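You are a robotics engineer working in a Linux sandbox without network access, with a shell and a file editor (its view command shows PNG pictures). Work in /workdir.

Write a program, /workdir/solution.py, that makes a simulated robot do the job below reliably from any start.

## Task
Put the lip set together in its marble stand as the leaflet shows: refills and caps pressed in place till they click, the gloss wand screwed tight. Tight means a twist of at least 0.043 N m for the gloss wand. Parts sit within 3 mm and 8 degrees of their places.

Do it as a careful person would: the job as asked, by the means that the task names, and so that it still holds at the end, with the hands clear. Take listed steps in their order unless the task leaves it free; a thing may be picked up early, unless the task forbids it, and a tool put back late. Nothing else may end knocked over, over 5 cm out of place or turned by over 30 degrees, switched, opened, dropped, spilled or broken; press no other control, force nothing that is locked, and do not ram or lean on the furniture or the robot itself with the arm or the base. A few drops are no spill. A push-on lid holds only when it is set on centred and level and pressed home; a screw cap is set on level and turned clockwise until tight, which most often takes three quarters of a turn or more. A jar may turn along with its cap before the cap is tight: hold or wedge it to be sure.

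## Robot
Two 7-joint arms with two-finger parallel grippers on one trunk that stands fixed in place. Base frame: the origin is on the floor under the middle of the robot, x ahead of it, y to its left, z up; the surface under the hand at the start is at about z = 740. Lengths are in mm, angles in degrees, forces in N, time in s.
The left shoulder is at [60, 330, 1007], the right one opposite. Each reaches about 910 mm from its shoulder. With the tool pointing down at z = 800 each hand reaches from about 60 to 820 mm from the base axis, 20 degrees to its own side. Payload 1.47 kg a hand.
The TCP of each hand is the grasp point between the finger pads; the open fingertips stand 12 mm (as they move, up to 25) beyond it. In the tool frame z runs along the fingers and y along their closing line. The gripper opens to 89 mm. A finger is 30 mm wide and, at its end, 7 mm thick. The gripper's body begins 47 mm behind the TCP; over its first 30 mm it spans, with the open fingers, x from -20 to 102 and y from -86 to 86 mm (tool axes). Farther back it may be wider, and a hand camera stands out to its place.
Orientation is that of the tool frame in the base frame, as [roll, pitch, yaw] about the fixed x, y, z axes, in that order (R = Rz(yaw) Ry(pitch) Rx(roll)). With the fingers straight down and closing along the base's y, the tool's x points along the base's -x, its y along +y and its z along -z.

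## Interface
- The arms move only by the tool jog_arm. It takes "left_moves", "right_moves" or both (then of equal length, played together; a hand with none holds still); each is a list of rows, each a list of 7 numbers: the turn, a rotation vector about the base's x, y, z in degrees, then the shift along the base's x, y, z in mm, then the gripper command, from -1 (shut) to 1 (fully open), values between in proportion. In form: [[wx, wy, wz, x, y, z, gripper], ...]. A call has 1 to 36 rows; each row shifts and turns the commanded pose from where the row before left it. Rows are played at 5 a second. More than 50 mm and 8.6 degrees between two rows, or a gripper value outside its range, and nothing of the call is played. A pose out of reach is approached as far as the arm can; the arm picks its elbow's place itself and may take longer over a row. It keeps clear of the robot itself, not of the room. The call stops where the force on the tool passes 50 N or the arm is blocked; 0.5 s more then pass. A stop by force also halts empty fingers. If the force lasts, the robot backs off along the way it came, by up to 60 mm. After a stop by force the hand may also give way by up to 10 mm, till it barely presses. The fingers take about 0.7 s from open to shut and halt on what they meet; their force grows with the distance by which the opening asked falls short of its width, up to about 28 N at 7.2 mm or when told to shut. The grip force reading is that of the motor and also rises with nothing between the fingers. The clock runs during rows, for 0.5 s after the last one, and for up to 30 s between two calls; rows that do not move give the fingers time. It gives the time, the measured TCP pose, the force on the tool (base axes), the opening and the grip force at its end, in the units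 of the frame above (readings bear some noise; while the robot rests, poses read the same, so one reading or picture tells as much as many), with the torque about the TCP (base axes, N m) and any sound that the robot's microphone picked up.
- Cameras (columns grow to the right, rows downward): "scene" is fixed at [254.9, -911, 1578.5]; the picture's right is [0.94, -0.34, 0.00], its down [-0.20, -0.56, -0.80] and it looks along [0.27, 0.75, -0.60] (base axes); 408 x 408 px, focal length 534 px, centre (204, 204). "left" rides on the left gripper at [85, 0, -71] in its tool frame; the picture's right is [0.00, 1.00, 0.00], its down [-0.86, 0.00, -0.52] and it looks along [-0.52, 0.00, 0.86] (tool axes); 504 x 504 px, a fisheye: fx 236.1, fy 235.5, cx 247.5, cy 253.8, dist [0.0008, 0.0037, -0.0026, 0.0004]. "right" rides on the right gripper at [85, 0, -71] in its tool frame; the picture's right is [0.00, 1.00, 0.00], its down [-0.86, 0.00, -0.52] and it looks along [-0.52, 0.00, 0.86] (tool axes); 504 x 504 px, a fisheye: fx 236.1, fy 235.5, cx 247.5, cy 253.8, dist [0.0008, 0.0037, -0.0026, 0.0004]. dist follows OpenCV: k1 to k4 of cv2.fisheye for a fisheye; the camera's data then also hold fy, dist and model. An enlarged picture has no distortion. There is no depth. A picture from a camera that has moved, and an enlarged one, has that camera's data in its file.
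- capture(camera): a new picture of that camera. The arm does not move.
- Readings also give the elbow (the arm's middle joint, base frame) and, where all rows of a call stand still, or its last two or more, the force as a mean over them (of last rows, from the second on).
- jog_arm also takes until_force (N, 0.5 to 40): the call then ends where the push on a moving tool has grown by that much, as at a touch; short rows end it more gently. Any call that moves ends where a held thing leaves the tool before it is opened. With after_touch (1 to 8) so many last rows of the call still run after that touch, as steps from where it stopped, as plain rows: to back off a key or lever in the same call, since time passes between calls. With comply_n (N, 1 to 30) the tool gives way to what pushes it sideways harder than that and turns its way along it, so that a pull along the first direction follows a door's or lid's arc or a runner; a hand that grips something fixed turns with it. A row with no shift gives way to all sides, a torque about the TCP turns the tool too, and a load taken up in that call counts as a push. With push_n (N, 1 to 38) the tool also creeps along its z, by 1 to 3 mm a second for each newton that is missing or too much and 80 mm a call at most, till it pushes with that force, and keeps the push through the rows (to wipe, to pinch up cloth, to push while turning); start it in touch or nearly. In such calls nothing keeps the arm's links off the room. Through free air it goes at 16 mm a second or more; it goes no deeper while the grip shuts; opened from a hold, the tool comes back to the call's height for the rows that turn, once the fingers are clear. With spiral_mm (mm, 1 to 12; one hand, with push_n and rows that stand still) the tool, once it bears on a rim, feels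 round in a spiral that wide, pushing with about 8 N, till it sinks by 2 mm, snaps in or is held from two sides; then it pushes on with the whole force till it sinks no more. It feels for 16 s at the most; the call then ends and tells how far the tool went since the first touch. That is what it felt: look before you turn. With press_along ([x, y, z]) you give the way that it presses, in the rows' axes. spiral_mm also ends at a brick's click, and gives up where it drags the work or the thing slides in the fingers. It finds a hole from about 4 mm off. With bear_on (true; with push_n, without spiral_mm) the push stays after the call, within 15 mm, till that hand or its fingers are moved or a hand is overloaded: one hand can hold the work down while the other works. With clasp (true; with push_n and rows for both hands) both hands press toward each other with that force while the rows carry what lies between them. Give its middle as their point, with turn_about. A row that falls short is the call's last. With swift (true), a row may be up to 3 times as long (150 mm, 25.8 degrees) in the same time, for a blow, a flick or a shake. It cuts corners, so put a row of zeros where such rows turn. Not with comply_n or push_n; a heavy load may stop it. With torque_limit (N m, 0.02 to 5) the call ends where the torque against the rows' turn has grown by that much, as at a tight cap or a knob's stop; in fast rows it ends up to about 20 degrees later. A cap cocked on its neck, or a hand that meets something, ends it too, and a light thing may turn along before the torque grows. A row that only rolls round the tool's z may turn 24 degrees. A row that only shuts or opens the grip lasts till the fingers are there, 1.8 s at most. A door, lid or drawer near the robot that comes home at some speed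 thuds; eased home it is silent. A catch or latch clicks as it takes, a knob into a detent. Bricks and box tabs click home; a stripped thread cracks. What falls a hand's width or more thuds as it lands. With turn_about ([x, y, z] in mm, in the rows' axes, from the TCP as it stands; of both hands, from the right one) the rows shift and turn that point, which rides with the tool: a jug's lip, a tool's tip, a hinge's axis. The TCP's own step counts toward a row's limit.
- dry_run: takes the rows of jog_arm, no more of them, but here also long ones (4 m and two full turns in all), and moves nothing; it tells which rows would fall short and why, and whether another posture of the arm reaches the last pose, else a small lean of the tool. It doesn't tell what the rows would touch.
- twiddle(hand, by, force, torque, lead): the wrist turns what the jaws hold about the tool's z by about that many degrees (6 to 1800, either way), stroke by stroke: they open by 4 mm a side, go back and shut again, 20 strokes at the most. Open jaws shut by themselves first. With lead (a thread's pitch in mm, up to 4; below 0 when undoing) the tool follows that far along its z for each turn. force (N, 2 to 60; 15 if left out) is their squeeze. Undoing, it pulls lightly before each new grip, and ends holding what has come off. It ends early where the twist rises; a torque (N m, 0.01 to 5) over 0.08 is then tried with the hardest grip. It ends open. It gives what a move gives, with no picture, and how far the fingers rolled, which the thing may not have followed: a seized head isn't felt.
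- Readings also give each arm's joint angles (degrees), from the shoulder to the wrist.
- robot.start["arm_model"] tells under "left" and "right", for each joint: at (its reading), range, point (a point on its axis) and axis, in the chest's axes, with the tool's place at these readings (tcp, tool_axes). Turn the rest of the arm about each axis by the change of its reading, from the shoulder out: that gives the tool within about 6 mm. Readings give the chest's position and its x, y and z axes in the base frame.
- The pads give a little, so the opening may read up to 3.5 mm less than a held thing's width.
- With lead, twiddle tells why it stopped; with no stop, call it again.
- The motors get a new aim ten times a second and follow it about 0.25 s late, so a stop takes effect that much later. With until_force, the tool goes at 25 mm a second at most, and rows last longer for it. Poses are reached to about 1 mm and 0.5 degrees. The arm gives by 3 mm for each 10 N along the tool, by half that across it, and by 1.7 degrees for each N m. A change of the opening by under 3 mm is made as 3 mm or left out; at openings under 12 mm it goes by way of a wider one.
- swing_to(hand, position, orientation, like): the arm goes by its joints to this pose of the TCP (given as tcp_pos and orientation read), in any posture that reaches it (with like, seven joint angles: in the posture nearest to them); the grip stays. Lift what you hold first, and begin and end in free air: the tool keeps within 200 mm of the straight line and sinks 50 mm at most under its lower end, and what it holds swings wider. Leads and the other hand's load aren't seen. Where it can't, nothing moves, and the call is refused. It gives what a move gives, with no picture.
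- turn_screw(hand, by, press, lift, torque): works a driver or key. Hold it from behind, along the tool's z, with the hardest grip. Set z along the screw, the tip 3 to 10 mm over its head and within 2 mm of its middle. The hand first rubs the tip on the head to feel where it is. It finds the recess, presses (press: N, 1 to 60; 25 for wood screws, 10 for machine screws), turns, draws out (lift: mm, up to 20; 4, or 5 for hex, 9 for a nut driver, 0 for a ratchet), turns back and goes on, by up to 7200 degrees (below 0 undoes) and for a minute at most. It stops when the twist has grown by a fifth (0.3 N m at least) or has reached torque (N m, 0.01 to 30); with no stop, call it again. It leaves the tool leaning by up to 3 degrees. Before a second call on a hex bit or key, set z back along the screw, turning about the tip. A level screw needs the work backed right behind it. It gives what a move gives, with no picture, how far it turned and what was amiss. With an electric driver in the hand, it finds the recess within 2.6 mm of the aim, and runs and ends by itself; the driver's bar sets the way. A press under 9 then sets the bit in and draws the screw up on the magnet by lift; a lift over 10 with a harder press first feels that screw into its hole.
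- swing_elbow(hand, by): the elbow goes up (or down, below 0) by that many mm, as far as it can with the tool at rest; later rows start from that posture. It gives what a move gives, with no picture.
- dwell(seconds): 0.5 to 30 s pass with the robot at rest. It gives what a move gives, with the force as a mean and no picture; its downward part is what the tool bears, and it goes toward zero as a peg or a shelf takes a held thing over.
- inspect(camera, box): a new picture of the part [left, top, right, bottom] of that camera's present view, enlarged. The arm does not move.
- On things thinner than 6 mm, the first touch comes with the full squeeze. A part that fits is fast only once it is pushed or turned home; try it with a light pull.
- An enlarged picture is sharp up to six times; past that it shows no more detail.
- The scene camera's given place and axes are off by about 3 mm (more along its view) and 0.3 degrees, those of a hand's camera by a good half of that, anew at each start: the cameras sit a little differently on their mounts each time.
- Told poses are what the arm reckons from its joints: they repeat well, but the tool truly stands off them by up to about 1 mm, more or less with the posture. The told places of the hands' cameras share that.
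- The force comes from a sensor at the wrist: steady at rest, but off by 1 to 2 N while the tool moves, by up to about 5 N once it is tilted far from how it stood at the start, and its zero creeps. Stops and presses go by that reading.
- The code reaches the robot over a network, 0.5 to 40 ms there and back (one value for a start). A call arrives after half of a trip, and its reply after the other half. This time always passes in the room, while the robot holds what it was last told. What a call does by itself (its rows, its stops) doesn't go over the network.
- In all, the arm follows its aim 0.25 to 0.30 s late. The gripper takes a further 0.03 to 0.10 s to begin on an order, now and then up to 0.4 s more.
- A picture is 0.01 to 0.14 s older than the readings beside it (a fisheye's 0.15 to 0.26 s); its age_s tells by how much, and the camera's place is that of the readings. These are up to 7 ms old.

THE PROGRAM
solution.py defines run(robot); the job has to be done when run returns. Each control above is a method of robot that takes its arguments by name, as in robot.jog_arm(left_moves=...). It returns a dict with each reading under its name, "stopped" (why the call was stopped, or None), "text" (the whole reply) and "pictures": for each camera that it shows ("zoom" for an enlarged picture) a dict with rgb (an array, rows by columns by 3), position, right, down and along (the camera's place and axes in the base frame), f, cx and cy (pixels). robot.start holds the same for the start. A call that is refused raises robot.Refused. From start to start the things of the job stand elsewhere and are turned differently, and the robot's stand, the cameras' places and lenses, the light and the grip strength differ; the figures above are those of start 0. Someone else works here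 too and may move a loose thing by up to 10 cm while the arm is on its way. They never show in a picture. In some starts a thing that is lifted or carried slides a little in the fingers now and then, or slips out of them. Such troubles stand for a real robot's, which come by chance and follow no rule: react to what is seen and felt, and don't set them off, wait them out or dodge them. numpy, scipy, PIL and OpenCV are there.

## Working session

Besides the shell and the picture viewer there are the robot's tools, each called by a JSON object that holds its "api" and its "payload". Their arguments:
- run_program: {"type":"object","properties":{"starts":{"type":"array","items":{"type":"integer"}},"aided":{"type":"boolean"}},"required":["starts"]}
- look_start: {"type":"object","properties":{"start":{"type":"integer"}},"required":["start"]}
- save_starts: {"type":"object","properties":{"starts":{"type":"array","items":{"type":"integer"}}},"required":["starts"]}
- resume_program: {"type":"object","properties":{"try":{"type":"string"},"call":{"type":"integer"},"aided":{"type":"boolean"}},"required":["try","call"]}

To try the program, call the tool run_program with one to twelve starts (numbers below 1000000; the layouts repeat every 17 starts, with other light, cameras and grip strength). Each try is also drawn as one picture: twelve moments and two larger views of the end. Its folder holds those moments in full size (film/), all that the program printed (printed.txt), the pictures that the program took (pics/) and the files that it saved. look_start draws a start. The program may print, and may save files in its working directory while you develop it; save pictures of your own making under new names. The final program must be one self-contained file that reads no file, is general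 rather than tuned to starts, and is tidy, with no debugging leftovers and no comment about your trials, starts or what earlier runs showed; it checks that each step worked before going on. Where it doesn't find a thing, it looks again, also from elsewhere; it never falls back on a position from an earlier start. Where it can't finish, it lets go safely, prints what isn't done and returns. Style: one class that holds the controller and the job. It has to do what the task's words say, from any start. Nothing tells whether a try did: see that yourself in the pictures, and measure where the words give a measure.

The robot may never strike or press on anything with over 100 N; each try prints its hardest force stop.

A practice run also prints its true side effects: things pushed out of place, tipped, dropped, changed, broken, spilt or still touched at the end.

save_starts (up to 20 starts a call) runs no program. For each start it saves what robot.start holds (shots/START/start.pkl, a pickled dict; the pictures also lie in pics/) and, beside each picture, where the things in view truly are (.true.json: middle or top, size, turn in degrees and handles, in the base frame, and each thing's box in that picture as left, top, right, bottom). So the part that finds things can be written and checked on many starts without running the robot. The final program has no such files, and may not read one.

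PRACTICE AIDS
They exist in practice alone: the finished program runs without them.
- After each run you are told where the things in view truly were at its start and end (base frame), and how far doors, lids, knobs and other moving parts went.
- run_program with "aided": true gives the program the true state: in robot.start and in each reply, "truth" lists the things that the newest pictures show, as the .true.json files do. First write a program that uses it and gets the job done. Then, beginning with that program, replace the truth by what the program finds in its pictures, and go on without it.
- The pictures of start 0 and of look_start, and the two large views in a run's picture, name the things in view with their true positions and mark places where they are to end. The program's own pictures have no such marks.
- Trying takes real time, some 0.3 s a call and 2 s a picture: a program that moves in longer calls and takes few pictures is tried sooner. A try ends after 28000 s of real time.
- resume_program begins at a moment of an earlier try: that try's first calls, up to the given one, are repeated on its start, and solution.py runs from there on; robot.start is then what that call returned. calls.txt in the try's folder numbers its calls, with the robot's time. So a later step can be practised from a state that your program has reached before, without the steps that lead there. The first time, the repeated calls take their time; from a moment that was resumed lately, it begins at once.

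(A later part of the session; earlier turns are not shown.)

View /workdir/pics/all_scene_0.png

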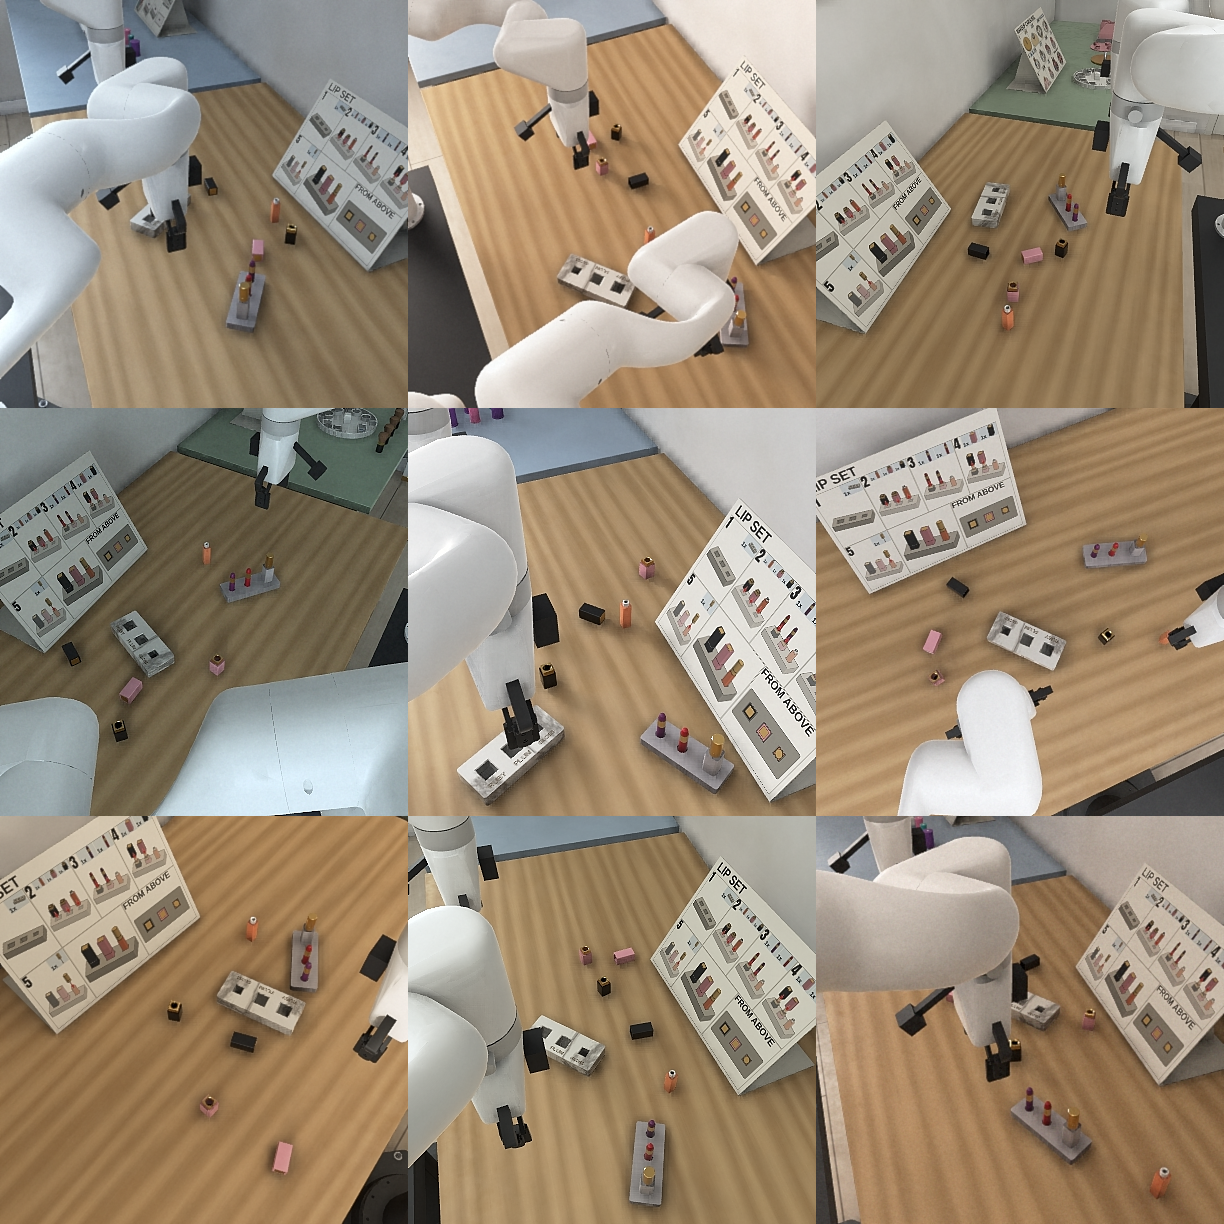

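View /workdir/pics/all_scene_1.png

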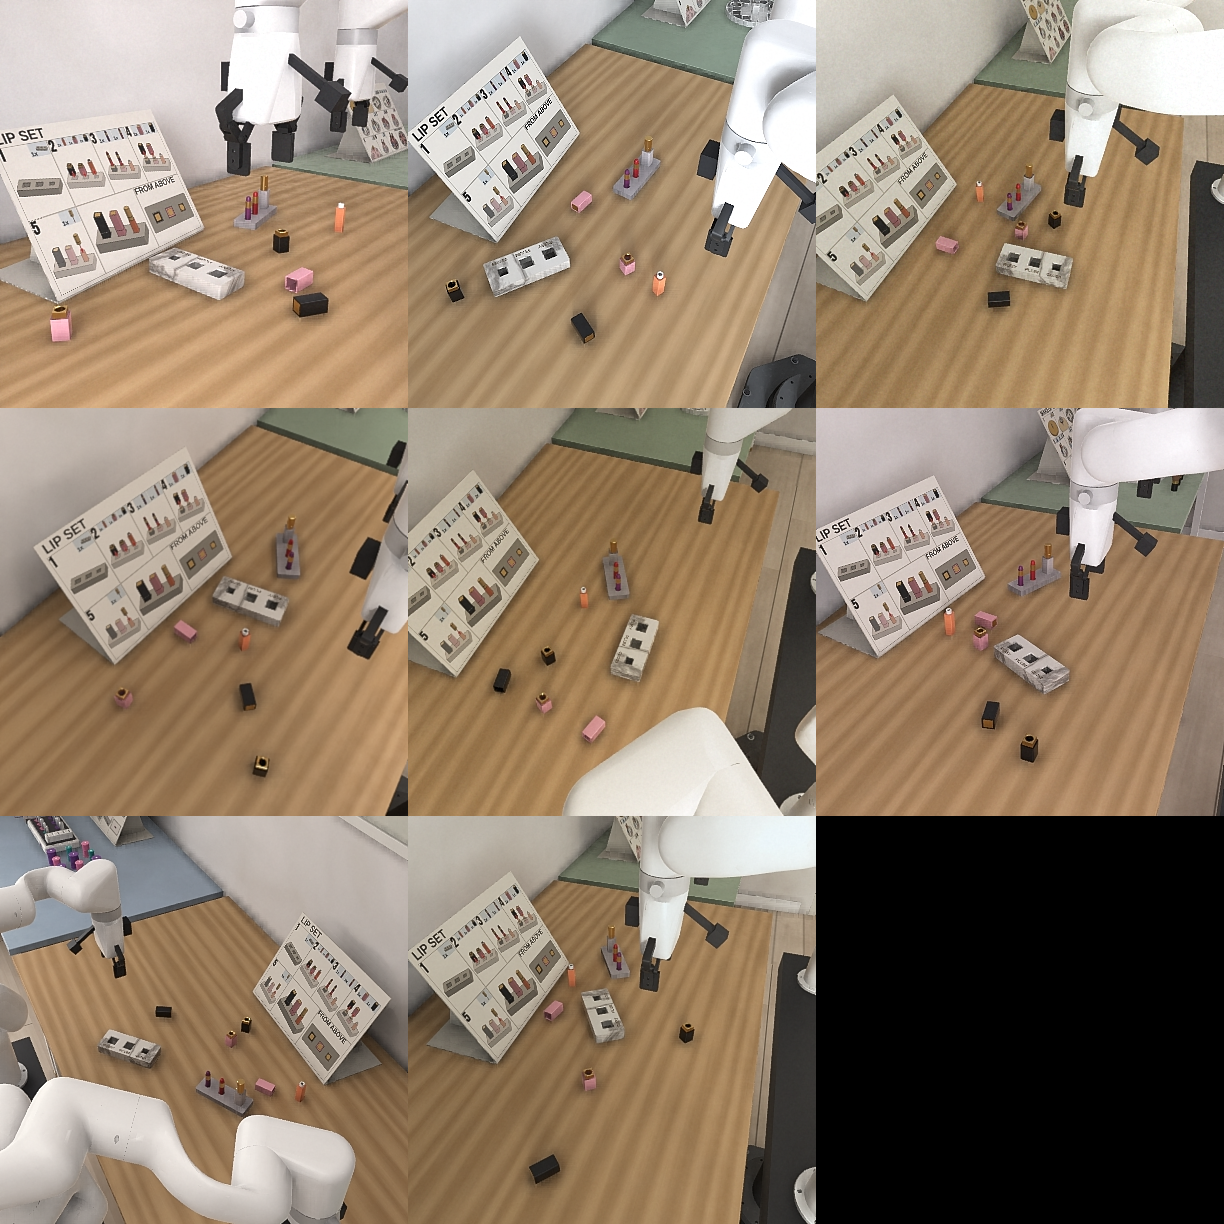

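View /workdir/pics/all_left_0.png

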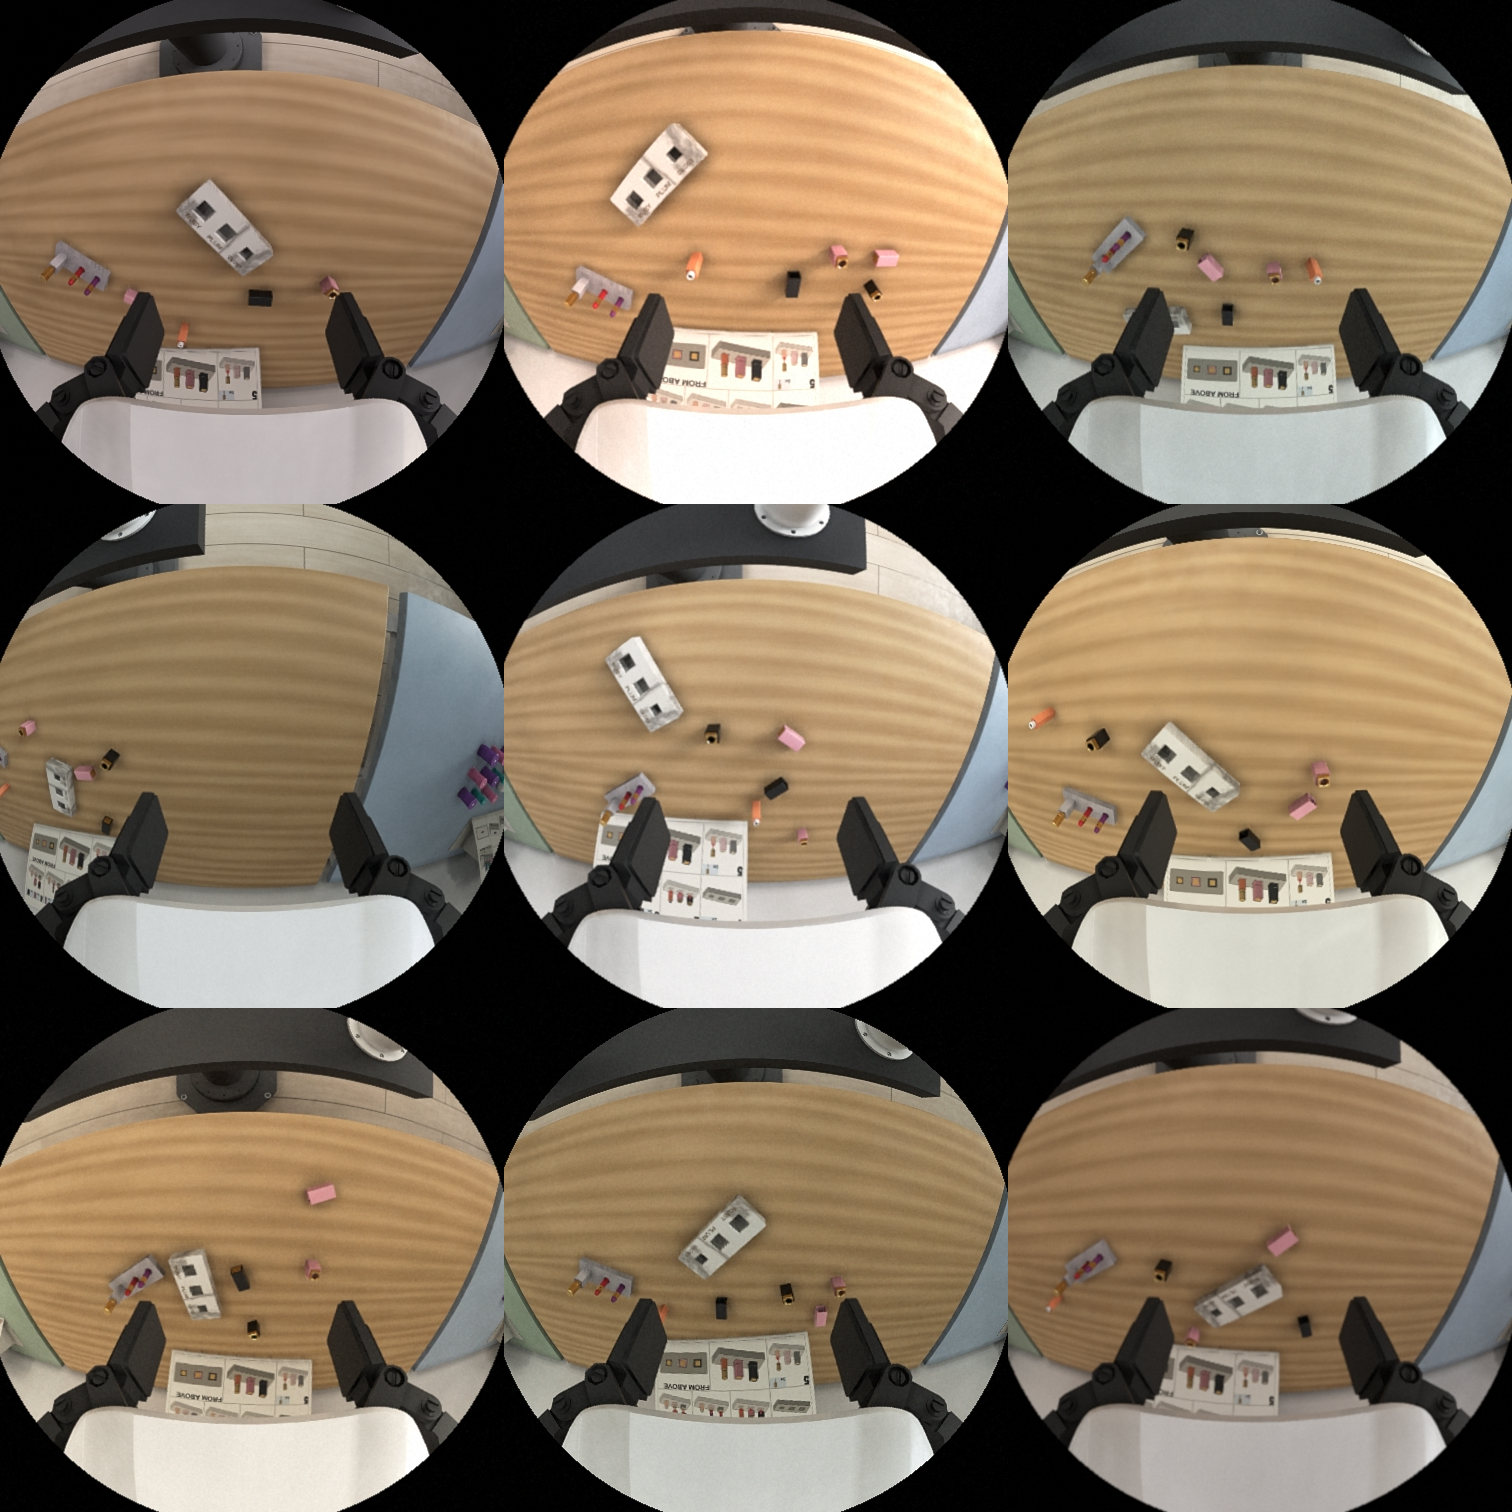

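```bash
cd /workdir; cat > solution.py <<'E'
import numpy as np
from PIL import Image
def run(robot):
    print(robot.start.get('truth'))
    for i,b in enumerate([[0,100,110,210],[90,100,210,220],[10,190,130,310],[90,170,210,290],[145,225,250,320],[225,160,300,235],[260,220,345,325],[30,290,90,350],[315,190,365,240]]):
        r=robot.inspect(camera='scene',box=b)
        p=r['pictures']['zoom']
        print({k:(v.shape if k=='rgb' else v) for k,v in p.items()})
        Image.fromarray(p['rgb']).save(f'z{i}.png')
    print(r['text'])
E
```

```text
(no output)
```

{"api": "run_program", "payload": {"starts": [9], "aided": true}}

```text
start 9: the program ran to its end; ended at 1 s after 9 calls; force stops 0; side effects: none; picture: runs/003_start9/film.png
truly, at the start (base frame, mm): marble lipstick stand middle [641.0, 34.0, 753.0], turned 0.0 degrees; lipstick case middle [594.0, -178.0, 762.0], turned 64.0 degrees; lipstick case middle [659.0, 299.0, 762.0], turned -132.0 degrees; lip gloss tube middle [557.0, -365.0, 772.0], turned 13.0 degrees; lipstick refill middle [747.0, -301.0, 778.0], turned -77.0 degrees; square lipstick cap middle [424.0, 5.0, 752.0], turned -121.0 degrees; lipstick refill middle [737.0, -259.0, 778.0], turned -77.0 degrees; square lipstick cap middle [483.0, -60.0, 752.0], turned 87.0 degrees; gloss wand middle [760.0, -356.0, 799.0], turned -77.0 degrees; refill holder middle [749.0, -309.0, 771.0], turned -77.0 degrees
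truly, at the end (base frame, mm): marble lipstick stand middle [641.0, 34.0, 753.0], turned 0.0 degrees; lipstick case middle [594.0, -178.0, 762.0], turned 64.0 degrees; lipstick case middle [659.0, 299.0, 762.0], turned -132.0 degrees; lip gloss tube middle [557.0, -365.0, 772.0], turned 13.0 degrees; lipstick refill middle [747.0, -301.0, 778.0], turned -77.0 degrees; square lipstick cap middle [424.0, 5.0, 752.0], turned -121.0 degrees; lipstick refill middle [737.0, -259.0, 778.0], turned -77.0 degrees; square lipstick cap middle [483.0, -60.0, 752.0], turned 87.0 degrees; gloss wand middle [760.0, -356.0, 799.0], turned -77.0 degrees; refill holder middle [749.0, -309.0, 771.0], turned -77.0 degrees
 'refill holder', 'centre': [749.0, -309.0, 771.0], 'size': [150.0, 56.0, 62.0], 'yaw': -77.0, 'tilt': 0, 'foot_top_z': [740.0, 802.0]}]
{'position': array([ 104. ,  632.5, 1133.2]), 'right': array([-0.7592, -0.6509,  0.    ]), 'down': array([-0.1897,  0.2212, -0.9566]), 'along': array([ 0.6226, -0.7263, -0.2914]), 'f': 1816.8, 'cx': 756.7, 'cy': 385.7, 'age_s': 0.032, 'rgb': (408, 408, 3)}
{'position': array([ 104. ,  632.5, 1133.2]), 'right': array([-0.7592, -0.6509,  0.    ]), 'down': array([-0.1897,  0.2212, -0.9566]), 'along': array([ 0.6226, -0.7263, -0.2914]), 'f': 1665.4, 'cx': 387.6, 'cy': 353.6, 'age_s': 0.052, 'rgb': (408, 408, 3)}
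{'position': array([ 104. ,  632.5, 1133.2]), 'right': array([-0.7592, -0.6509,  0.    ]), 'down': array([-0.1897,  0.2212, -0.9566]), 'along': array([ 0.6226, -0.7263, -0.2914]), 'f': 1665.4, 'cx': 659.6, 'cy': 47.6, 'age_s': 0.049, 'rgb': (408, 408, 3)}
{'position': array([ 104. ,  632.5, 1133.2]), 'right': array([-0.7592, -0.6509,  0.    ]), 'down': array([-0.1897,  0.2212, -0.9566]), 'along': array([ 0.6226, -0.7263, -0.2914]), 'f': 1665.4, 'cx': 387.6, 'cy': 115.6, 'age_s': 0.045, 'rgb': (408, 408, 3)}
{'position': array([ 104. ,  632.5, 1133.2]), 'right': array([-0.7592, -0.6509,  0.    ]), 'down': array([-0.1897,  0.2212, -0.9566]), 'along': array([ 0.6226, -0.7263, -0.2914]), 'f': 1903.3, 'cx': 229.3, 'cy': -62.2, 'age_s': 0.032, 'rgb': (408, 408, 3)}
{'position': array([ 104. ,  632.5, 1133.2]), 'right': array([-0.7592, -0.6509,  0.    ]), 'down': array([-0.1897,  0.2212, -0.9566]), 'along': array([ 0.6226, -0.7263, -0.2914]), 'f': 2664.7, 'cx': -114.2, 'cy': 239.4, 'age_s': 0.028, 'rgb': (408, 408, 3)}
{'position': array([ 104. ,  632.5, 1133.2]), 'right': array([-0.7592, -0.6509,  0.    ]), 'down': array([-0.1897,  0.2212, -0.9566]), 'along': array([ 0.6226, -0.7263, -0.2914]), 'f': 1903.3, 'cx': -178.7, 'cy': -62.2, 'age_s': 0.034, 'rgb': (408, 408, 3)}
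{'position': array([ 104. ,  632.5, 1133.2]), 'right': array([-0.7592, -0.6509,  0.    ]), 'down': array([-0.1897,  0.2212, -0.9566]), 'along': array([ 0.6226, -0.7263, -0.2914]), 'f': 3330.8, 'cx': 1183.2, 'cy': -584.8, 'age_s': 0.031, 'rgb': (408, 408, 3)}
{'position': array([ 104. ,  632.5, 1133.2]), 'right': array([-0.7592, -0.6509,  0.    ]), 'down': array([-0.1897,  0.2212, -0.9566]), 'along': array([ 0.6226, -0.7263, -0.2914]), 'f': 3997.0, 'cx': -905.8, 'cy': 114.2, 'age_s': 0.047, 'rgb': (408, 408, 3)}
8.16 times; it has an f, cx and cy of its own
```

```bash
cd /workdir; ls runs/003_start9 runs/003_start9/*; cat > mont.py <<'E'
import sys
from PIL import Image
def mont(files,out,cols=3,size=None):
    ims=[Image.open(f).convert('RGB') for f in files]
    if size: ims=[i.resize((size,int(size*i.size[1]/i.size[0])),Image.LANCZOS) for i in ims]
    w=max(i.size[0] for i in ims);h=max(i.size[1] for i in ims)
    rows=(len(ims)+cols-1)//cols
    M=Image.new('RGB',(cols*w,rows*h))
    for k,i in enumerate(ims): M.paste(i,((k%cols)*w,(k//cols)*h))
    M.save(out)
if __name__=='__main__':
    mont(sys.argv[4:],sys.argv[1],int(sys.argv[2]),int(sys.argv[3]) or None)
E
python3 mont.py pics/m.png 3 500 runs/003_start9/z?.png
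```

```text
runs/003_start9/calls.txt
runs/003_start9/film.png
runs/003_start9/printed.txt
runs/003_start9/solution.py
runs/003_start9/z0.png
runs/003_start9/z1.png
runs/003_start9/z2.png
runs/003_start9/z3.png
runs/003_start9/z4.png
runs/003_start9/z5.png
runs/003_start9/z6.png
runs/003_start9/z7.png
runs/003_start9/z8.png

runs/003_start9:
calls.txt
film
film.png
pics
printed.txt
solution.py
z0.png
z1.png
z2.png
z3.png
z4.png
z5.png
z6.png
z7.png
z8.png

runs/003_start9/film:
00_0s.png
01_0s.png
02_0s.png
03_0s.png
04_0s.png
05_0s.png
06_1s.png
07_1s.png
08_1s.png
09_1s.png
10_1s.png
11_1s.png

runs/003_start9/pics:
000_left.json
000_left.png
000_right.json
000_right.png
000_scene.json
000_scene.png
001_zoom.json
001_zoom.png
002_zoom.json
002_zoom.png
003_zoom.json
003_zoom.png
004_zoom.json
004_zoom.png
005_zoom.json
005_zoom.png
006_zoom.json
006_zoom.png
007_zoom.json
007_zoom.png
008_zoom.json
008_zoom.png
009_zoom.json
009_zoom.png
```

View /workdir/pics/m.png

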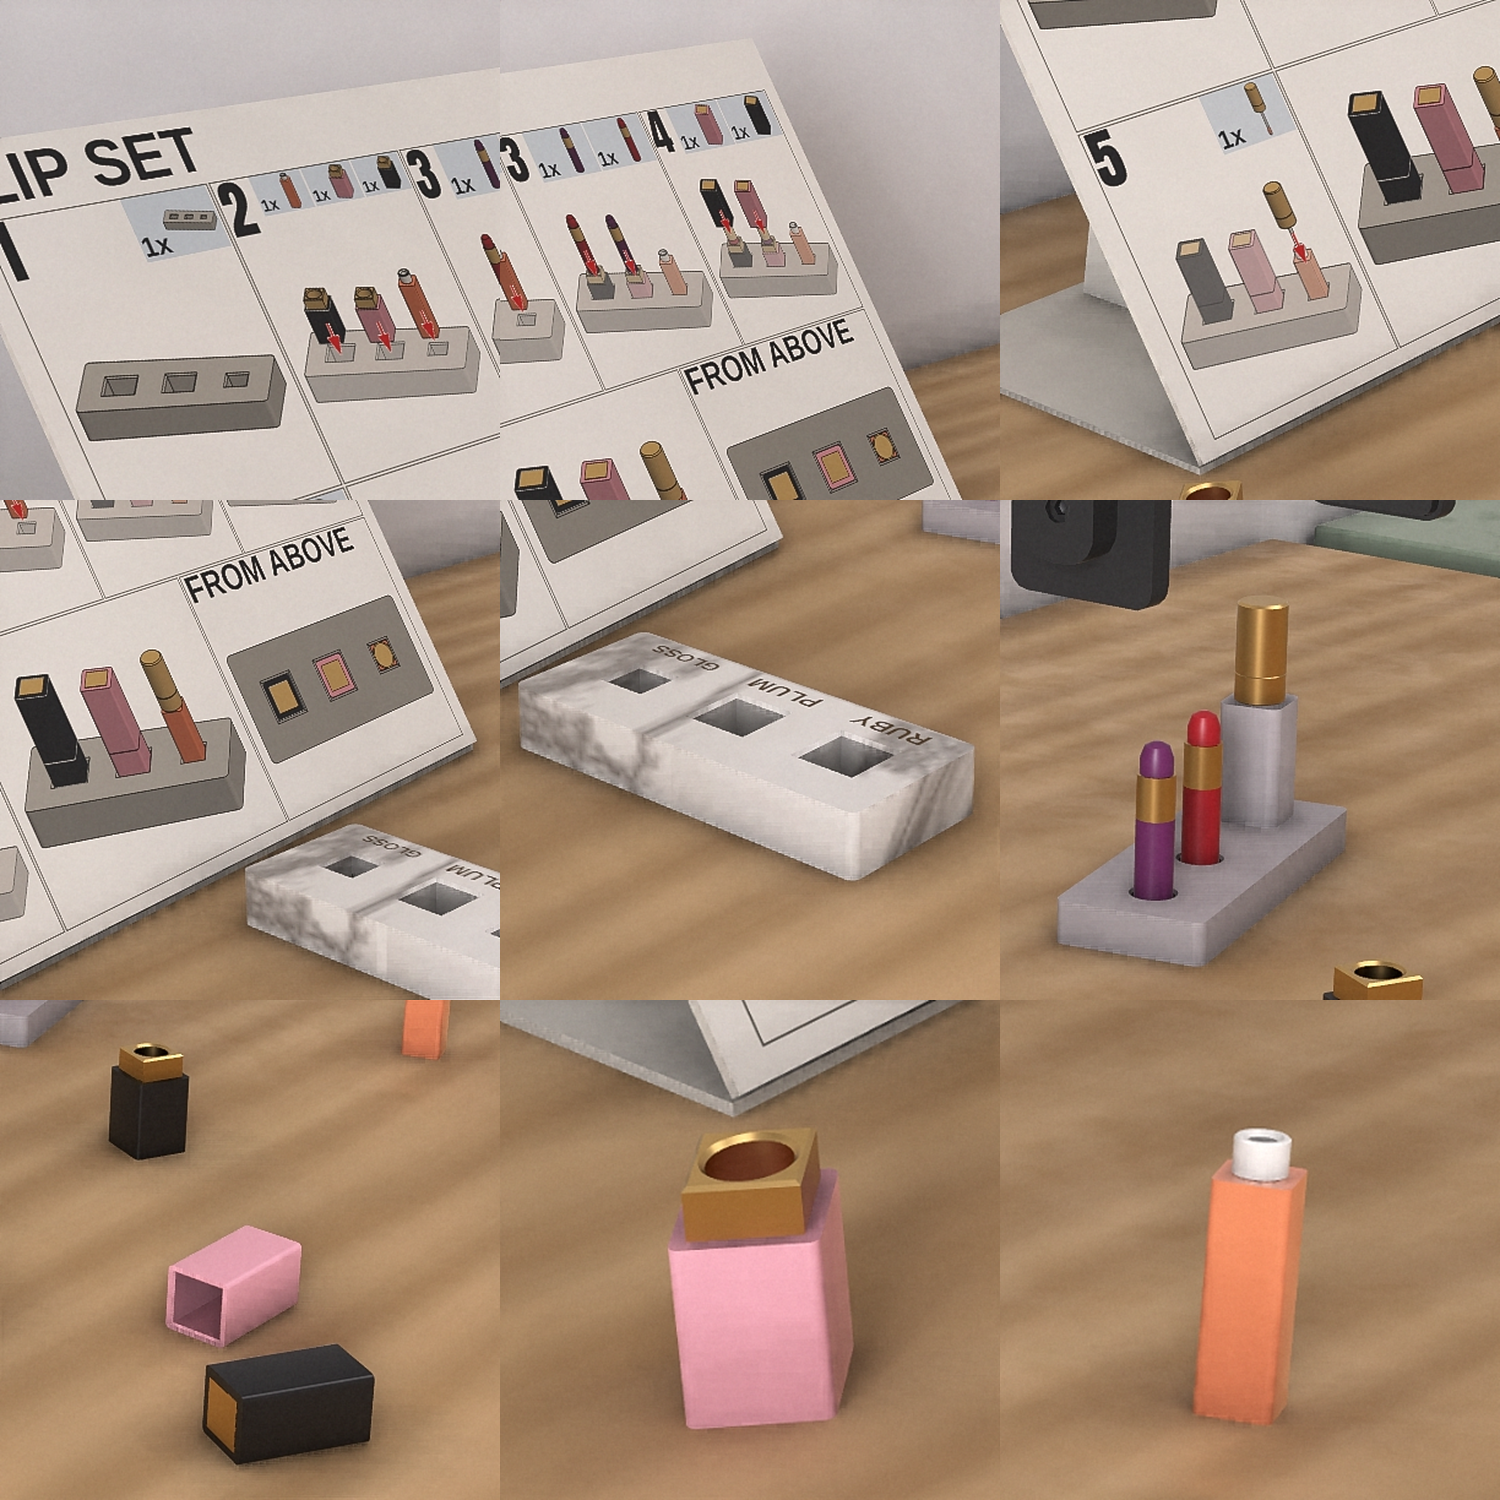

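{"api": "save_starts", "payload": {"starts": [17,18,19,20,27,34,44,1000,5000]}}

```text
shots/17: start.pkl, pics/000_scene.true.json, pics/000_right.true.json, pics/000_left.true.json
shots/18: start.pkl, pics/000_scene.true.json, pics/000_right.true.json, pics/000_left.true.json
shots/19: start.pkl, pics/000_scene.true.json, pics/000_right.true.json, pics/000_left.true.json
shots/20: start.pkl, pics/000_scene.true.json, pics/000_right.true.json, pics/000_left.true.json
shots/27: start.pkl, pics/000_scene.true.json, pics/000_right.true.json, pics/000_left.true.json
shots/34: start.pkl, pics/000_scene.true.json, pics/000_right.true.json, pics/000_left.true.json
shots/44: start.pkl, pics/000_scene.true.json, pics/000_right.true.json, pics/000_left.true.json
shots/1000: start.pkl, pics/000_scene.true.json, pics/000_right.true.json, pics/000_left.true.json
shots/5000: start.pkl, pics/000_scene.true.json, pics/000_right.true.json, pics/000_left.true.json
```

```bash
cd /workdir; cat runs/003_start9/calls.txt | head -5; python3 -c "
import pickle,numpy as np,json
for s in list(range(17))+[17,18,19,20,27,34,44,1000,5000]:
    d=pickle.load(open(f'shots/{s}/start.pkl','rb'))
    p=d['pictures']
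    st=[t for c in ['scene','left','right'] for t in json.load(open(f'shots/{s}/pics/000_{c}.true.json'))['things'] if 'stand' in t['name']][0]
    print(s,s%17,d['chest position'],d['chest axes'][0],d['arm_model']['left']['point'][0],d['arm_model']['right']['point'][0],d['left_tcp_pos'],d['right_tcp_pos'],p['left']['f'],p['left']['cx'],p['scene']['f'],p['scene']['position'],st['centre'],st['yaw'])
"
```

```text
1 0.1 s inspect
2 0.2 s inspect
3 0.3 s inspect
4 0.4 s inspect
5 0.6 s inspect
0 0 [-0.1, -0.1, 1007.0] [1.0, 0.0004, 0.0] [60.0, 330.0, 0.0] [60.0, -330.0, 0.0] [434.1, 161.2, 1046.2] [434.8, -242.9, 1011.7] 236.1 247.5 534.5 [ 254.9 -911.  1578.5] [520.0, 128.0, 753.0] 40.0
1 1 [-0.1, 0.2, 1007.0] [1.0, 0.0004, 0.0] [60.0, 330.0, 0.0] [60.0, -330.0, 0.0] [452.5, 97.5, 1039.2] [497.9, -325.6, 985.6] 236.1 247.5 560.5 [ 201.5 -664.5 1864.3] [436.0, -58.0, 753.0] 131.0
2 2 [-0.1, -0.1, 1007.0] [1.0, 0.0004, 0.0] [60.0, 330.0, 0.0] [60.0, -330.0, 0.0] [390.9, 26.7, 1058.9] [442.7, -463.1, 991.6] 236.1 247.5 385.4 [ 391.2  581.  1465.1] [736.0, -222.0, 753.0] -83.0
3 3 [-0.1, -0.2, 1007.1] [1.0, 0.0004, 0.0] [60.0, 330.0, 0.0] [60.0, -330.0, 0.0] [400.8, 540.4, 1054.8] [496.4, -292.1, 1022.1] 236.1 247.5 477.6 [ 162.4  557.9 1641.6] [639.0, 45.0, 753.0] 158.0
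4 4 [0.0, -0.2, 1006.9] [1.0, 0.0, 0.0] [60.0, 330.0, 0.0] [60.0, -330.0, 0.0] [380.0, 262.8, 1088.0] [383.0, -83.2, 1085.7] 236.1 247.5 554.3 [ 346.  -444.2 1557.6] [384.0, 65.0, 753.0] 25.0
5 5 [-0.1, -0.0, 1007.1] [1.0, 0.0004, 0.0] [60.0, 330.0, 0.0] [60.0, -330.0, 0.0] [429.0, 172.8, 1008.7] [421.6, -191.1, 1027.8] 236.1 247.5 440.0 [ 397.1  153.1 1754.3] [570.0, 62.0, 753.0] 41.0
6 6 [-0.1, 0.0, 1006.8] [1.0, 0.0004, 0.0] [60.0, 330.0, 0.0] [60.0, -330.0, 0.0] [380.8, 92.9, 1085.1] [396.0, -239.4, 1051.0] 236.1 247.5 475.5 [ 396.9  450.9 1615.9] [603.0, -16.0, 753.0] 9.0
7 7 [-0.0, 0.0, 1007.1] [1.0, 0.0004, 0.0] [60.0, 330.0, 0.0] [60.0, -330.0, 0.0] [382.0, 86.5, 1081.6] [392.5, -245.1, 1063.1] 236.1 247.5 440.8 [ 448.9 -515.6 1564.4] [490.0, 29.0, 753.0] -46.0
8 8 [-0.1, -0.1, 1007.0] [1.0, 0.0004, 0.0] [60.0, 330.0, 0.0] [60.0, -330.0, 0.0] [407.2, 221.2, 1048.1] [435.9, -155.3, 1000.2] 236.1 247.5 481.2 [ 298.2 -606.7 1469.7] [629.0, 183.0, 753.0] -57.0
9 9 [0.0, 0.1, 1007.2] [1.0, 0.0004, 0.0] [60.0, 330.0, 0.0] [60.0, -330.0, 0.0] [446.7, 120.6, 1001.1] [529.4, -310.3, 992.9] 236.1 247.5 489.8 [ 104.   632.5 1133.2] [641.0, 34.0, 753.0] 0.0
10 10 [-0.3, -0.2, 1007.2] [1.0, 0.0, 0.0] [60.0, 330.0, 0.0] [60.0, -330.0, 0.0] [405.8, 223.0, 1067.0] [442.6, -134.5, 996.1] 236.1 247.5 442.7 [ 361.3  648.6 1547.8] [776.0, 270.0, 753.0] 55.0
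11 11 [-0.0, -0.1, 1007.3] [1.0, 0.0004, 0.0] [60.0, 330.0, 0.0] [60.0, -330.0, 0.0] [442.8, 133.9, 1063.8] [426.3, -180.5, 1039.8] 236.1 247.5 380.3 [ 383.7  630.8 1483.8] [526.0, 103.0, 753.0] -177.0
12 12 [0.1, -0.1, 1006.9] [1.0, 0.0004, 0.0] [60.0, 330.0, 0.0] [60.0, -330.0, 0.0] [377.4, 103.8, 1075.5] [443.3, -284.3, 987.1] 236.1 247.5 417.1 [ 381.8  506.  1539.7] [645.0, -66.0, 753.0] 10.0
13 13 [-0.1, 0.1, 1007.1] [1.0, 0.0004, 0.0] [60.0, 330.0, 0.0] [60.0, -330.0, 0.0] [356.6, 599.1, 1068.1] [417.4, -197.9, 1013.3] 236.1 247.5 464.3 [ 327.7  688.5 1671.7] [502.0, 57.0, 753.0] 92.0
14 14 [-0.0, 0.0, 1006.9] [1.0, 0.0004, 0.0] [60.0, 330.0, 0.0] [60.0, -330.0, 0.0] [451.5, 103.3, 1019.2] [431.8, -297.0, 1055.0] 236.1 247.5 560.5 [ 231.3  930.7 1495.2] [580.0, 42.0, 753.0] 152.0
15 15 [0.1, 0.0, 1006.9] [1.0, 0.0, 0.0] [60.0, 330.0, 0.0] [60.0, -330.0, 0.0] [413.2, 338.2, 1017.1] [405.9, -531.8, 1054.3] 236.1 247.5 560.5 [  95.6 -810.2 1930.2] [406.0, 271.0, 753.0] -50.0
16 16 [-0.2, -0.1, 1007.0] [1.0, 0.0004, 0.0] [60.0, 330.0, 0.0] [60.0, -330.0, 0.0] [435.3, 157.7, 1030.1] [414.7, -205.2, 1064.3] 236.1 247.5 414.1 [ 314.7  746.1 1445.5] [594.0, 10.0, 753.0] -56.0
17 0 [0.2, 0.0, 1007.0] [1.0, 0.0004, 0.0] [60.0, 330.0, 0.0] [60.0, -330.0, 0.0] [433.3, 162.8, 1072.5] [403.9, -226.3, 1049.0] 236.1 247.5 560.5 [ 275.8 -913.9 1584.4] [520.0, 128.0, 753.0] 40.0
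18 1 [-0.0, -0.0, 1007.0] [1.0, 0.0004, 0.0] [60.0, 330.0, 0.0] [60.0, -330.0, 0.0] [386.2, 62.7, 1055.2] [381.1, -262.0, 1084.3] 236.1 247.5 554.2 [  67.6 1004.6 1495.6] [436.0, -58.0, 753.0] 131.0
19 2 [0.2, -0.1, 1006.9] [1.0, 0.0004, 0.0] [60.0, 330.0, 0.0] [60.0, -330.0, 0.0] [462.5, 14.7, 1044.7] [433.3, -444.0, 1011.2] 236.1 247.5 364.1 [ 316.7  580.9 1440.5] [736.0, -222.0, 753.0] -83.0
20 3 [-0.1, -0.1, 1007.1] [1.0, 0.0004, 0.0] [60.0, 330.0, 0.0] [60.0, -330.0, 0.0] [400.5, 540.3, 1060.9] [377.4, -267.5, 1077.6] 236.1 247.5 381.9 [ 383.4 -462.  1617.1] [639.0, 45.0, 753.0] 158.0
27 10 [0.0, 0.0, 1006.9] [1.0, 0.0004, 0.0] [60.0, 330.0, 0.0] [60.0, -330.0, 0.0] [561.9, 351.7, 984.4] [434.3, -159.9, 1004.8] 236.1 247.5 474.7 [ 549.8 -504.1 1487.5] [776.0, 270.0, 753.0] 55.0
34 0 [0.0, 0.2, 1006.9] [1.0, 0.0004, 0.0] [60.0, 330.0, 0.0] [60.0, -330.0, 0.0] [358.2, 158.3, 1089.3] [433.9, -161.0, 1054.7] 236.1 247.5 450.7 [ 205.3  650.6 1376.8] [520.0, 128.0, 753.0] 40.0
44 10 [-0.2, -0.0, 1007.1] [1.0, 0.0, 0.0] [60.0, 330.0, 0.0] [60.0, -330.0, 0.0] [460.0, 285.5, 1045.3] [443.3, -133.8, 1040.4] 236.1 247.5 433.5 [ 392.1  722.7 1491. ] [776.0, 270.0, 753.0] 55.0
1000 14 [0.1, -0.1, 1007.1] [1.0, 0.0, 0.0] [60.0, 330.0, 0.0] [60.0, -330.0, 0.0] [443.8, 131.3, 1035.3] [477.4, -376.9, 1024.5] 236.1 247.5 417.8 [ 483.5  592.9 1460.1] [580.0, 42.0, 753.0] 152.0
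5000 2 [0.1, -0.1, 1006.9] [1.0, 0.0004, 0.0] [60.0, 330.0, 0.0] [60.0, -330.0, 0.0] [456.8, 75.2, 1035.9] [424.1, -324.5, 1021.9] 236.1 247.5 426.6 [ 417.8 -799.8 1379.1] [736.0, -222.0, 753.0] -83.0
```

```bash
cd /workdir; cat > xlib.py <<'E'
import numpy as np, pickle, time
from scipy.spatial.transform import Rotation as Rot
from PIL import Image
class X:
    def __init__(s,robot):
        s.r=robot; s.last=robot.start; s.grip={'left':1.0,'right':1.0}; s.log=[]
    def pose(s,h):
        return np.array(s.last[h+'_tcp_pos'],float), Rot.from_euler('xyz',s.last[h+'_orientation'],degrees=True).as_matrix()
    def jog(s,h,rows,**k):
        t=time.time()
        s.last=s.r.jog_arm(**{h+'_moves':[list(map(float,r)) for r in rows]},**k)
        s.dt=time.time()-t
        return s.last
    def move(s,h,p=None,R=None,g=None,step=40,**k):
        p0,R0=s.pose(h)
        p=p0 if p is None else np.array(p,float); R=R0 if R is None else R
        if g is not None: s.grip[h]=g
        w=Rot.from_matrix(R@R0.T).as_rotvec(degrees=True); d=p-p0
        n=int(max(1,np.ceil(np.linalg.norm(d)/step),np.ceil(np.linalg.norm(w)/8)))
        rows=[list(w/n)+list(d/n)+[s.grip[h]]]*n
        for i in range(0,n,36): s.jog(h,rows[i:i+36],**k)
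        return s.last
    def hold(s,h,g,n=1):
        s.grip[h]=g
        return s.jog(h,[[0]*6+[g]]*n)
    def show(s,h,tag=''):
        l=s.last
        print(tag,'t',l['t'],l[h+'_tcp_pos'],l[h+'_orientation'],'F',l[h+'_force'],'T',l[h+'_wrist_torque'],'w',l[h+'_width'],l[h+'_finger_force'],'stop',l['stopped'],[k for k in l if 'sound' in k or 'hear' in k])
    def project(s,cam,P):
        P=np.atleast_2d(P)-cam['position']; x=P@cam['right'];y=P@cam['down'];z=P@cam['along']
        if cam.get('model')=='fisheye':
            r=np.hypot(x,y)+1e-9;th=np.arctan2(r,z);k=cam['dist'];td=th*(1+k[0]*th**2+k[1]*th**4+k[2]*th**6+k[3]*th**8)
            return np.stack([cam['cx']+cam['f']*td*x/r,cam['cy']+cam['fy']*td*y/r],1)
        return np.stack([cam['cx']+cam['f']*x/z,cam['cy']+cam['f']*y/z],1)
    def handcam(s,h):
        p,R=s.pose(h); c=dict(s.r.start['pictures'][h]) if not hasattr(s,'c0') else dict(s.c0)
        c.update(position=p+R@[85,0,-71],right=R@[0,1,0],down=R@[-.8559,0,-.5172],along=R@[-.5172,0,.8559]); return c
    def zoom(s,name,P,rad,tag):
        cam=s.r.start['pictures']['scene'] if name=='scene' else s.handcam(name)
        uv=s.project(cam,P)[0]; half=cam['f']*rad/np.linalg.norm(np.array(P)-cam['position'])
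        n=cam['rgb'].shape[0]
        box=[int(max(0,uv[0]-half)),int(max(0,uv[1]-half)),int(min(n,uv[0]+half)),int(min(n,uv[1]+half))]
        t=time.time(); r=s.r.inspect(camera=name,box=box); 
        z=r['pictures']['zoom']; Image.fromarray(z['rgb']).save(tag+'.png')
        s.log.append(dict(tag=tag,cam=name,box=box,pic=dict(z),state={k:v for k,v in s.last.items() if k!='pictures'},truth=r.get('truth')))
        return z
    def snap(s,name,tag):
        r=s.r.capture(camera=name); z=r['pictures'][name]; Image.fromarray(z['rgb']).save(tag+'.png')
        s.log.append(dict(tag=tag,cam=name,pic=dict(z),state={k:v for k,v in s.last.items() if k!='pictures'},truth=r.get('truth')))
        return z
    def save(s):
        pickle.dump(s.log,open('log.pkl','wb'))
def down(yaw,tilt=0):
    "tool pointing down, its -x along yaw; tilt>0 leans the fingers toward yaw"
    return Rot.from_euler('z',yaw,degrees=True).as_matrix()@Rot.from_euler('y',-tilt,degrees=True).as_matrix()@np.diag([-1.,1,-1])
E
cat xlib.py > solution.py; cat >> solution.py <<'E'
def run(robot):
    x=X(robot); h='left'
    cam=robot.start['pictures']['scene']
    c=cam['position']; a=cam['along']; yaw=np.degrees(np.arctan2(a[1],a[0]))
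    P=c+np.array([a[0],a[1],0])/np.hypot(a[0],a[1])*620; P[2]=1020
    r=x.move(h,P,down(yaw+90)); print(r['text']); print(list(r.keys()), type(r['pictures']), list(r['pictures'].keys()), x.dt)
    x.zoom('scene',P+[0,0,110],170,'side_all')
    x.zoom('scene',P+[0,0,35],90,'side_open')
    x.hold(h,-0.4); x.show(h); print(x.dt)
    x.zoom('scene',P+[0,0,35],90,'side_25')
    x.move(h,P,down(yaw)); x.show(h)
    x.zoom('scene',P+[0,0,110],170,'front_all')
    for g in [-1,-0.7,-0.4,-0.1,0.3,1]:
        x.hold(h,g); x.show(h,str(g))
        x.zoom('scene',P+[0,0,25],90,f'front_{g}')
        x.zoom(h,P+[0,0,-5],65,f'own_{g}')
    print(x.last['text'])
    x.save()
E
```

```text
(no output)
```

{"api": "run_program", "payload": {"starts": [9], "aided": true}}

```text
start 9: the program ran to its end; ended at 16 s after 25 calls; force stops 0; side effects: none; picture: runs/005_start9/film.png
truly, at the start (base frame, mm): marble lipstick stand middle [641.0, 34.0, 753.0], turned 0.0 degrees; lipstick case middle [594.0, -178.0, 762.0], turned 64.0 degrees; lipstick case middle [659.0, 299.0, 762.0], turned -132.0 degrees; lip gloss tube middle [557.0, -365.0, 772.0], turned 13.0 degrees; lipstick refill middle [747.0, -301.0, 778.0], turned -77.0 degrees; square lipstick cap middle [424.0, 5.0, 752.0], turned -121.0 degrees; lipstick refill middle [737.0, -259.0, 778.0], turned -77.0 degrees; square lipstick cap middle [483.0, -60.0, 752.0], turned 87.0 degrees; gloss wand middle [760.0, -356.0, 799.0], turned -77.0 degrees; refill holder middle [749.0, -309.0, 771.0], turned -77.0 degrees
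truly, at the end (base frame, mm): marble lipstick stand middle [641.0, 34.0, 753.0], turned 0.0 degrees; lipstick case middle [594.0, -178.0, 762.0], turned 64.0 degrees; lipstick case middle [659.0, 299.0, 762.0], turned -132.0 degrees; lip gloss tube middle [557.0, -365.0, 772.0], turned 13.0 degrees; lipstick refill middle [747.0, -301.0, 778.0], turned -77.0 degrees; square lipstick cap middle [424.0, 5.0, 752.0], turned -121.0 degrees; lipstick refill middle [737.0, -259.0, 778.0], turned -77.0 degrees; square lipstick cap middle [483.0, -60.0, 752.0], turned 87.0 degrees; gloss wand middle [760.0, -356.0, 799.0], turned -77.0 degrees; refill holder middle [749.0, -309.0, 771.0], turned -77.0 degrees; lip set leaflet middle [863.0, 53.0, 873.0], turned -83.0 degrees
ht_joint angles: [-82.4, 28.6, 97.7, 112.1, -29.5, 74.3, -154.9]
right_elbow: [128.8, -455.8, 1267.9]
left joints allow a turn about the tool's z of: [50.0, -290.0]
chest position: [0.0, 0.1, 1007.2]
chest axes: [[1.0, 0.0, 0.0], [0.0, 1.0, 0.0], [0.0, 0.0, 1.0]]
['stopped', 'text', 't', 'left_tcp_pos', 'left_orientation', 'left_force', 'left_wrist_torque', 'left_width', 'left_finger_force', 'left_joint angles', 'left_elbow', 'right_tcp_pos', 'right_orientation', 'right_force', 'right_wrist_torque', 'right_width', 'right_finger_force', 'right_joint angles', 'right_elbow', "left joints allow a turn about the tool's z of", 'chest position', 'chest axes', 'truth', 'pictures'] <class 'dict'> [] 0.5521981716156006
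 t 3.2 [507.3, 162.3, 1019.7] [-180.0, 0.0, -139.3] F [0.0, 0.0, 0.1] T [0.0, 0.0, 0.0] w 26.9 0.1 stop None []
0.3647482395172119
 t 8.1 [507.2, 161.2, 1020.1] [180.0, -0.1, 130.4] F [0.1, 0.1, -0.1] T [-0.02, 0.01, 0.0] w 26.9 0.2 stop None []
-1 t 9.4 [507.3, 161.4, 1020.1] [180.0, -0.1, 130.5] F [0.0, 0.3, 0.2] T [-0.05, 0.0, 0.0] w 0.0 17.9 stop None []
-0.7 t 10.6 [507.3, 161.4, 1020.1] [180.0, -0.1, 130.5] F [-0.1, 0.1, 0.2] T [-0.02, -0.01, 0.0] w 12.9 0.0 stop None []
-0.4 t 11.9 [507.3, 161.4, 1020.1] [180.0, -0.1, 130.5] F [-0.1, 0.1, 0.2] T [-0.02, -0.01, 0.0] w 26.9 0.1 stop None []
-0.1 t 13.2 [507.3, 161.4, 1020.1] [180.0, -0.1, 130.5] F [0.0, 0.2, 0.1] T [-0.02, 0.01, 0.0] w 40.0 0.0 stop None []
0.3 t 14.5 [507.3, 161.4, 1020.1] [180.0, -0.1, 130.5] F [-0.1, 0.2, 0.2] T [-0.02, -0.01, 0.0] w 58.0 0.0 stop None []
1 t 16.0 [507.3, 161.4, 1020.1] [180.0, -0.1, 130.5] F [0.1, 0.3, 0.0] T [-0.04, 0.01, 0.0] w 88.8 0.0 stop None []
t: 16.0
left_tcp_pos: [507.3, 161.4, 1020.1]
left_orientation: [180.0, -0.1, 130.5]
left_force: [0.1, 0.3, 0.0]
left_mean force: [-0.09, 0.17, 0.15]
left_wrist_torque: [-0.04, 0.01, 0.0]
left_width: 88.8
left_finger_force: 0.0
left_joint angles: [125.7, -49.5, -75.6, 104.4, -47.4, 91.4, -173.6]
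left_elbow: [225.9, 474.0, 1206.9]
right_tcp_pos: [529.3, -310.6, 992.9]
right_orientation: [180.0, 0.0, -180.0]
right_force: [-0.1, 0.0, 0.1]
right_mean force: [-0.04, -0.11, 0.15]
right_wrist_torque: [0.0, 0.0, 0.0]
right_width: 88.8
right_finger_force: 0.0
right_joint angles: [-82.4, 28.6, 97.7, 112.1, -29.5, 74.3, -154.9]
right_elbow: [128.8, -455.8, 1267.9]
left joints allow a turn about the tool's z of: [10.0, -360.0]
chest position: [0.0, 0.1, 1007.2]
chest axes: [[1.0, 0.0, 0.0], [0.0, 1.0, 0.0], [0.0, 0.0, 1.0]]
```

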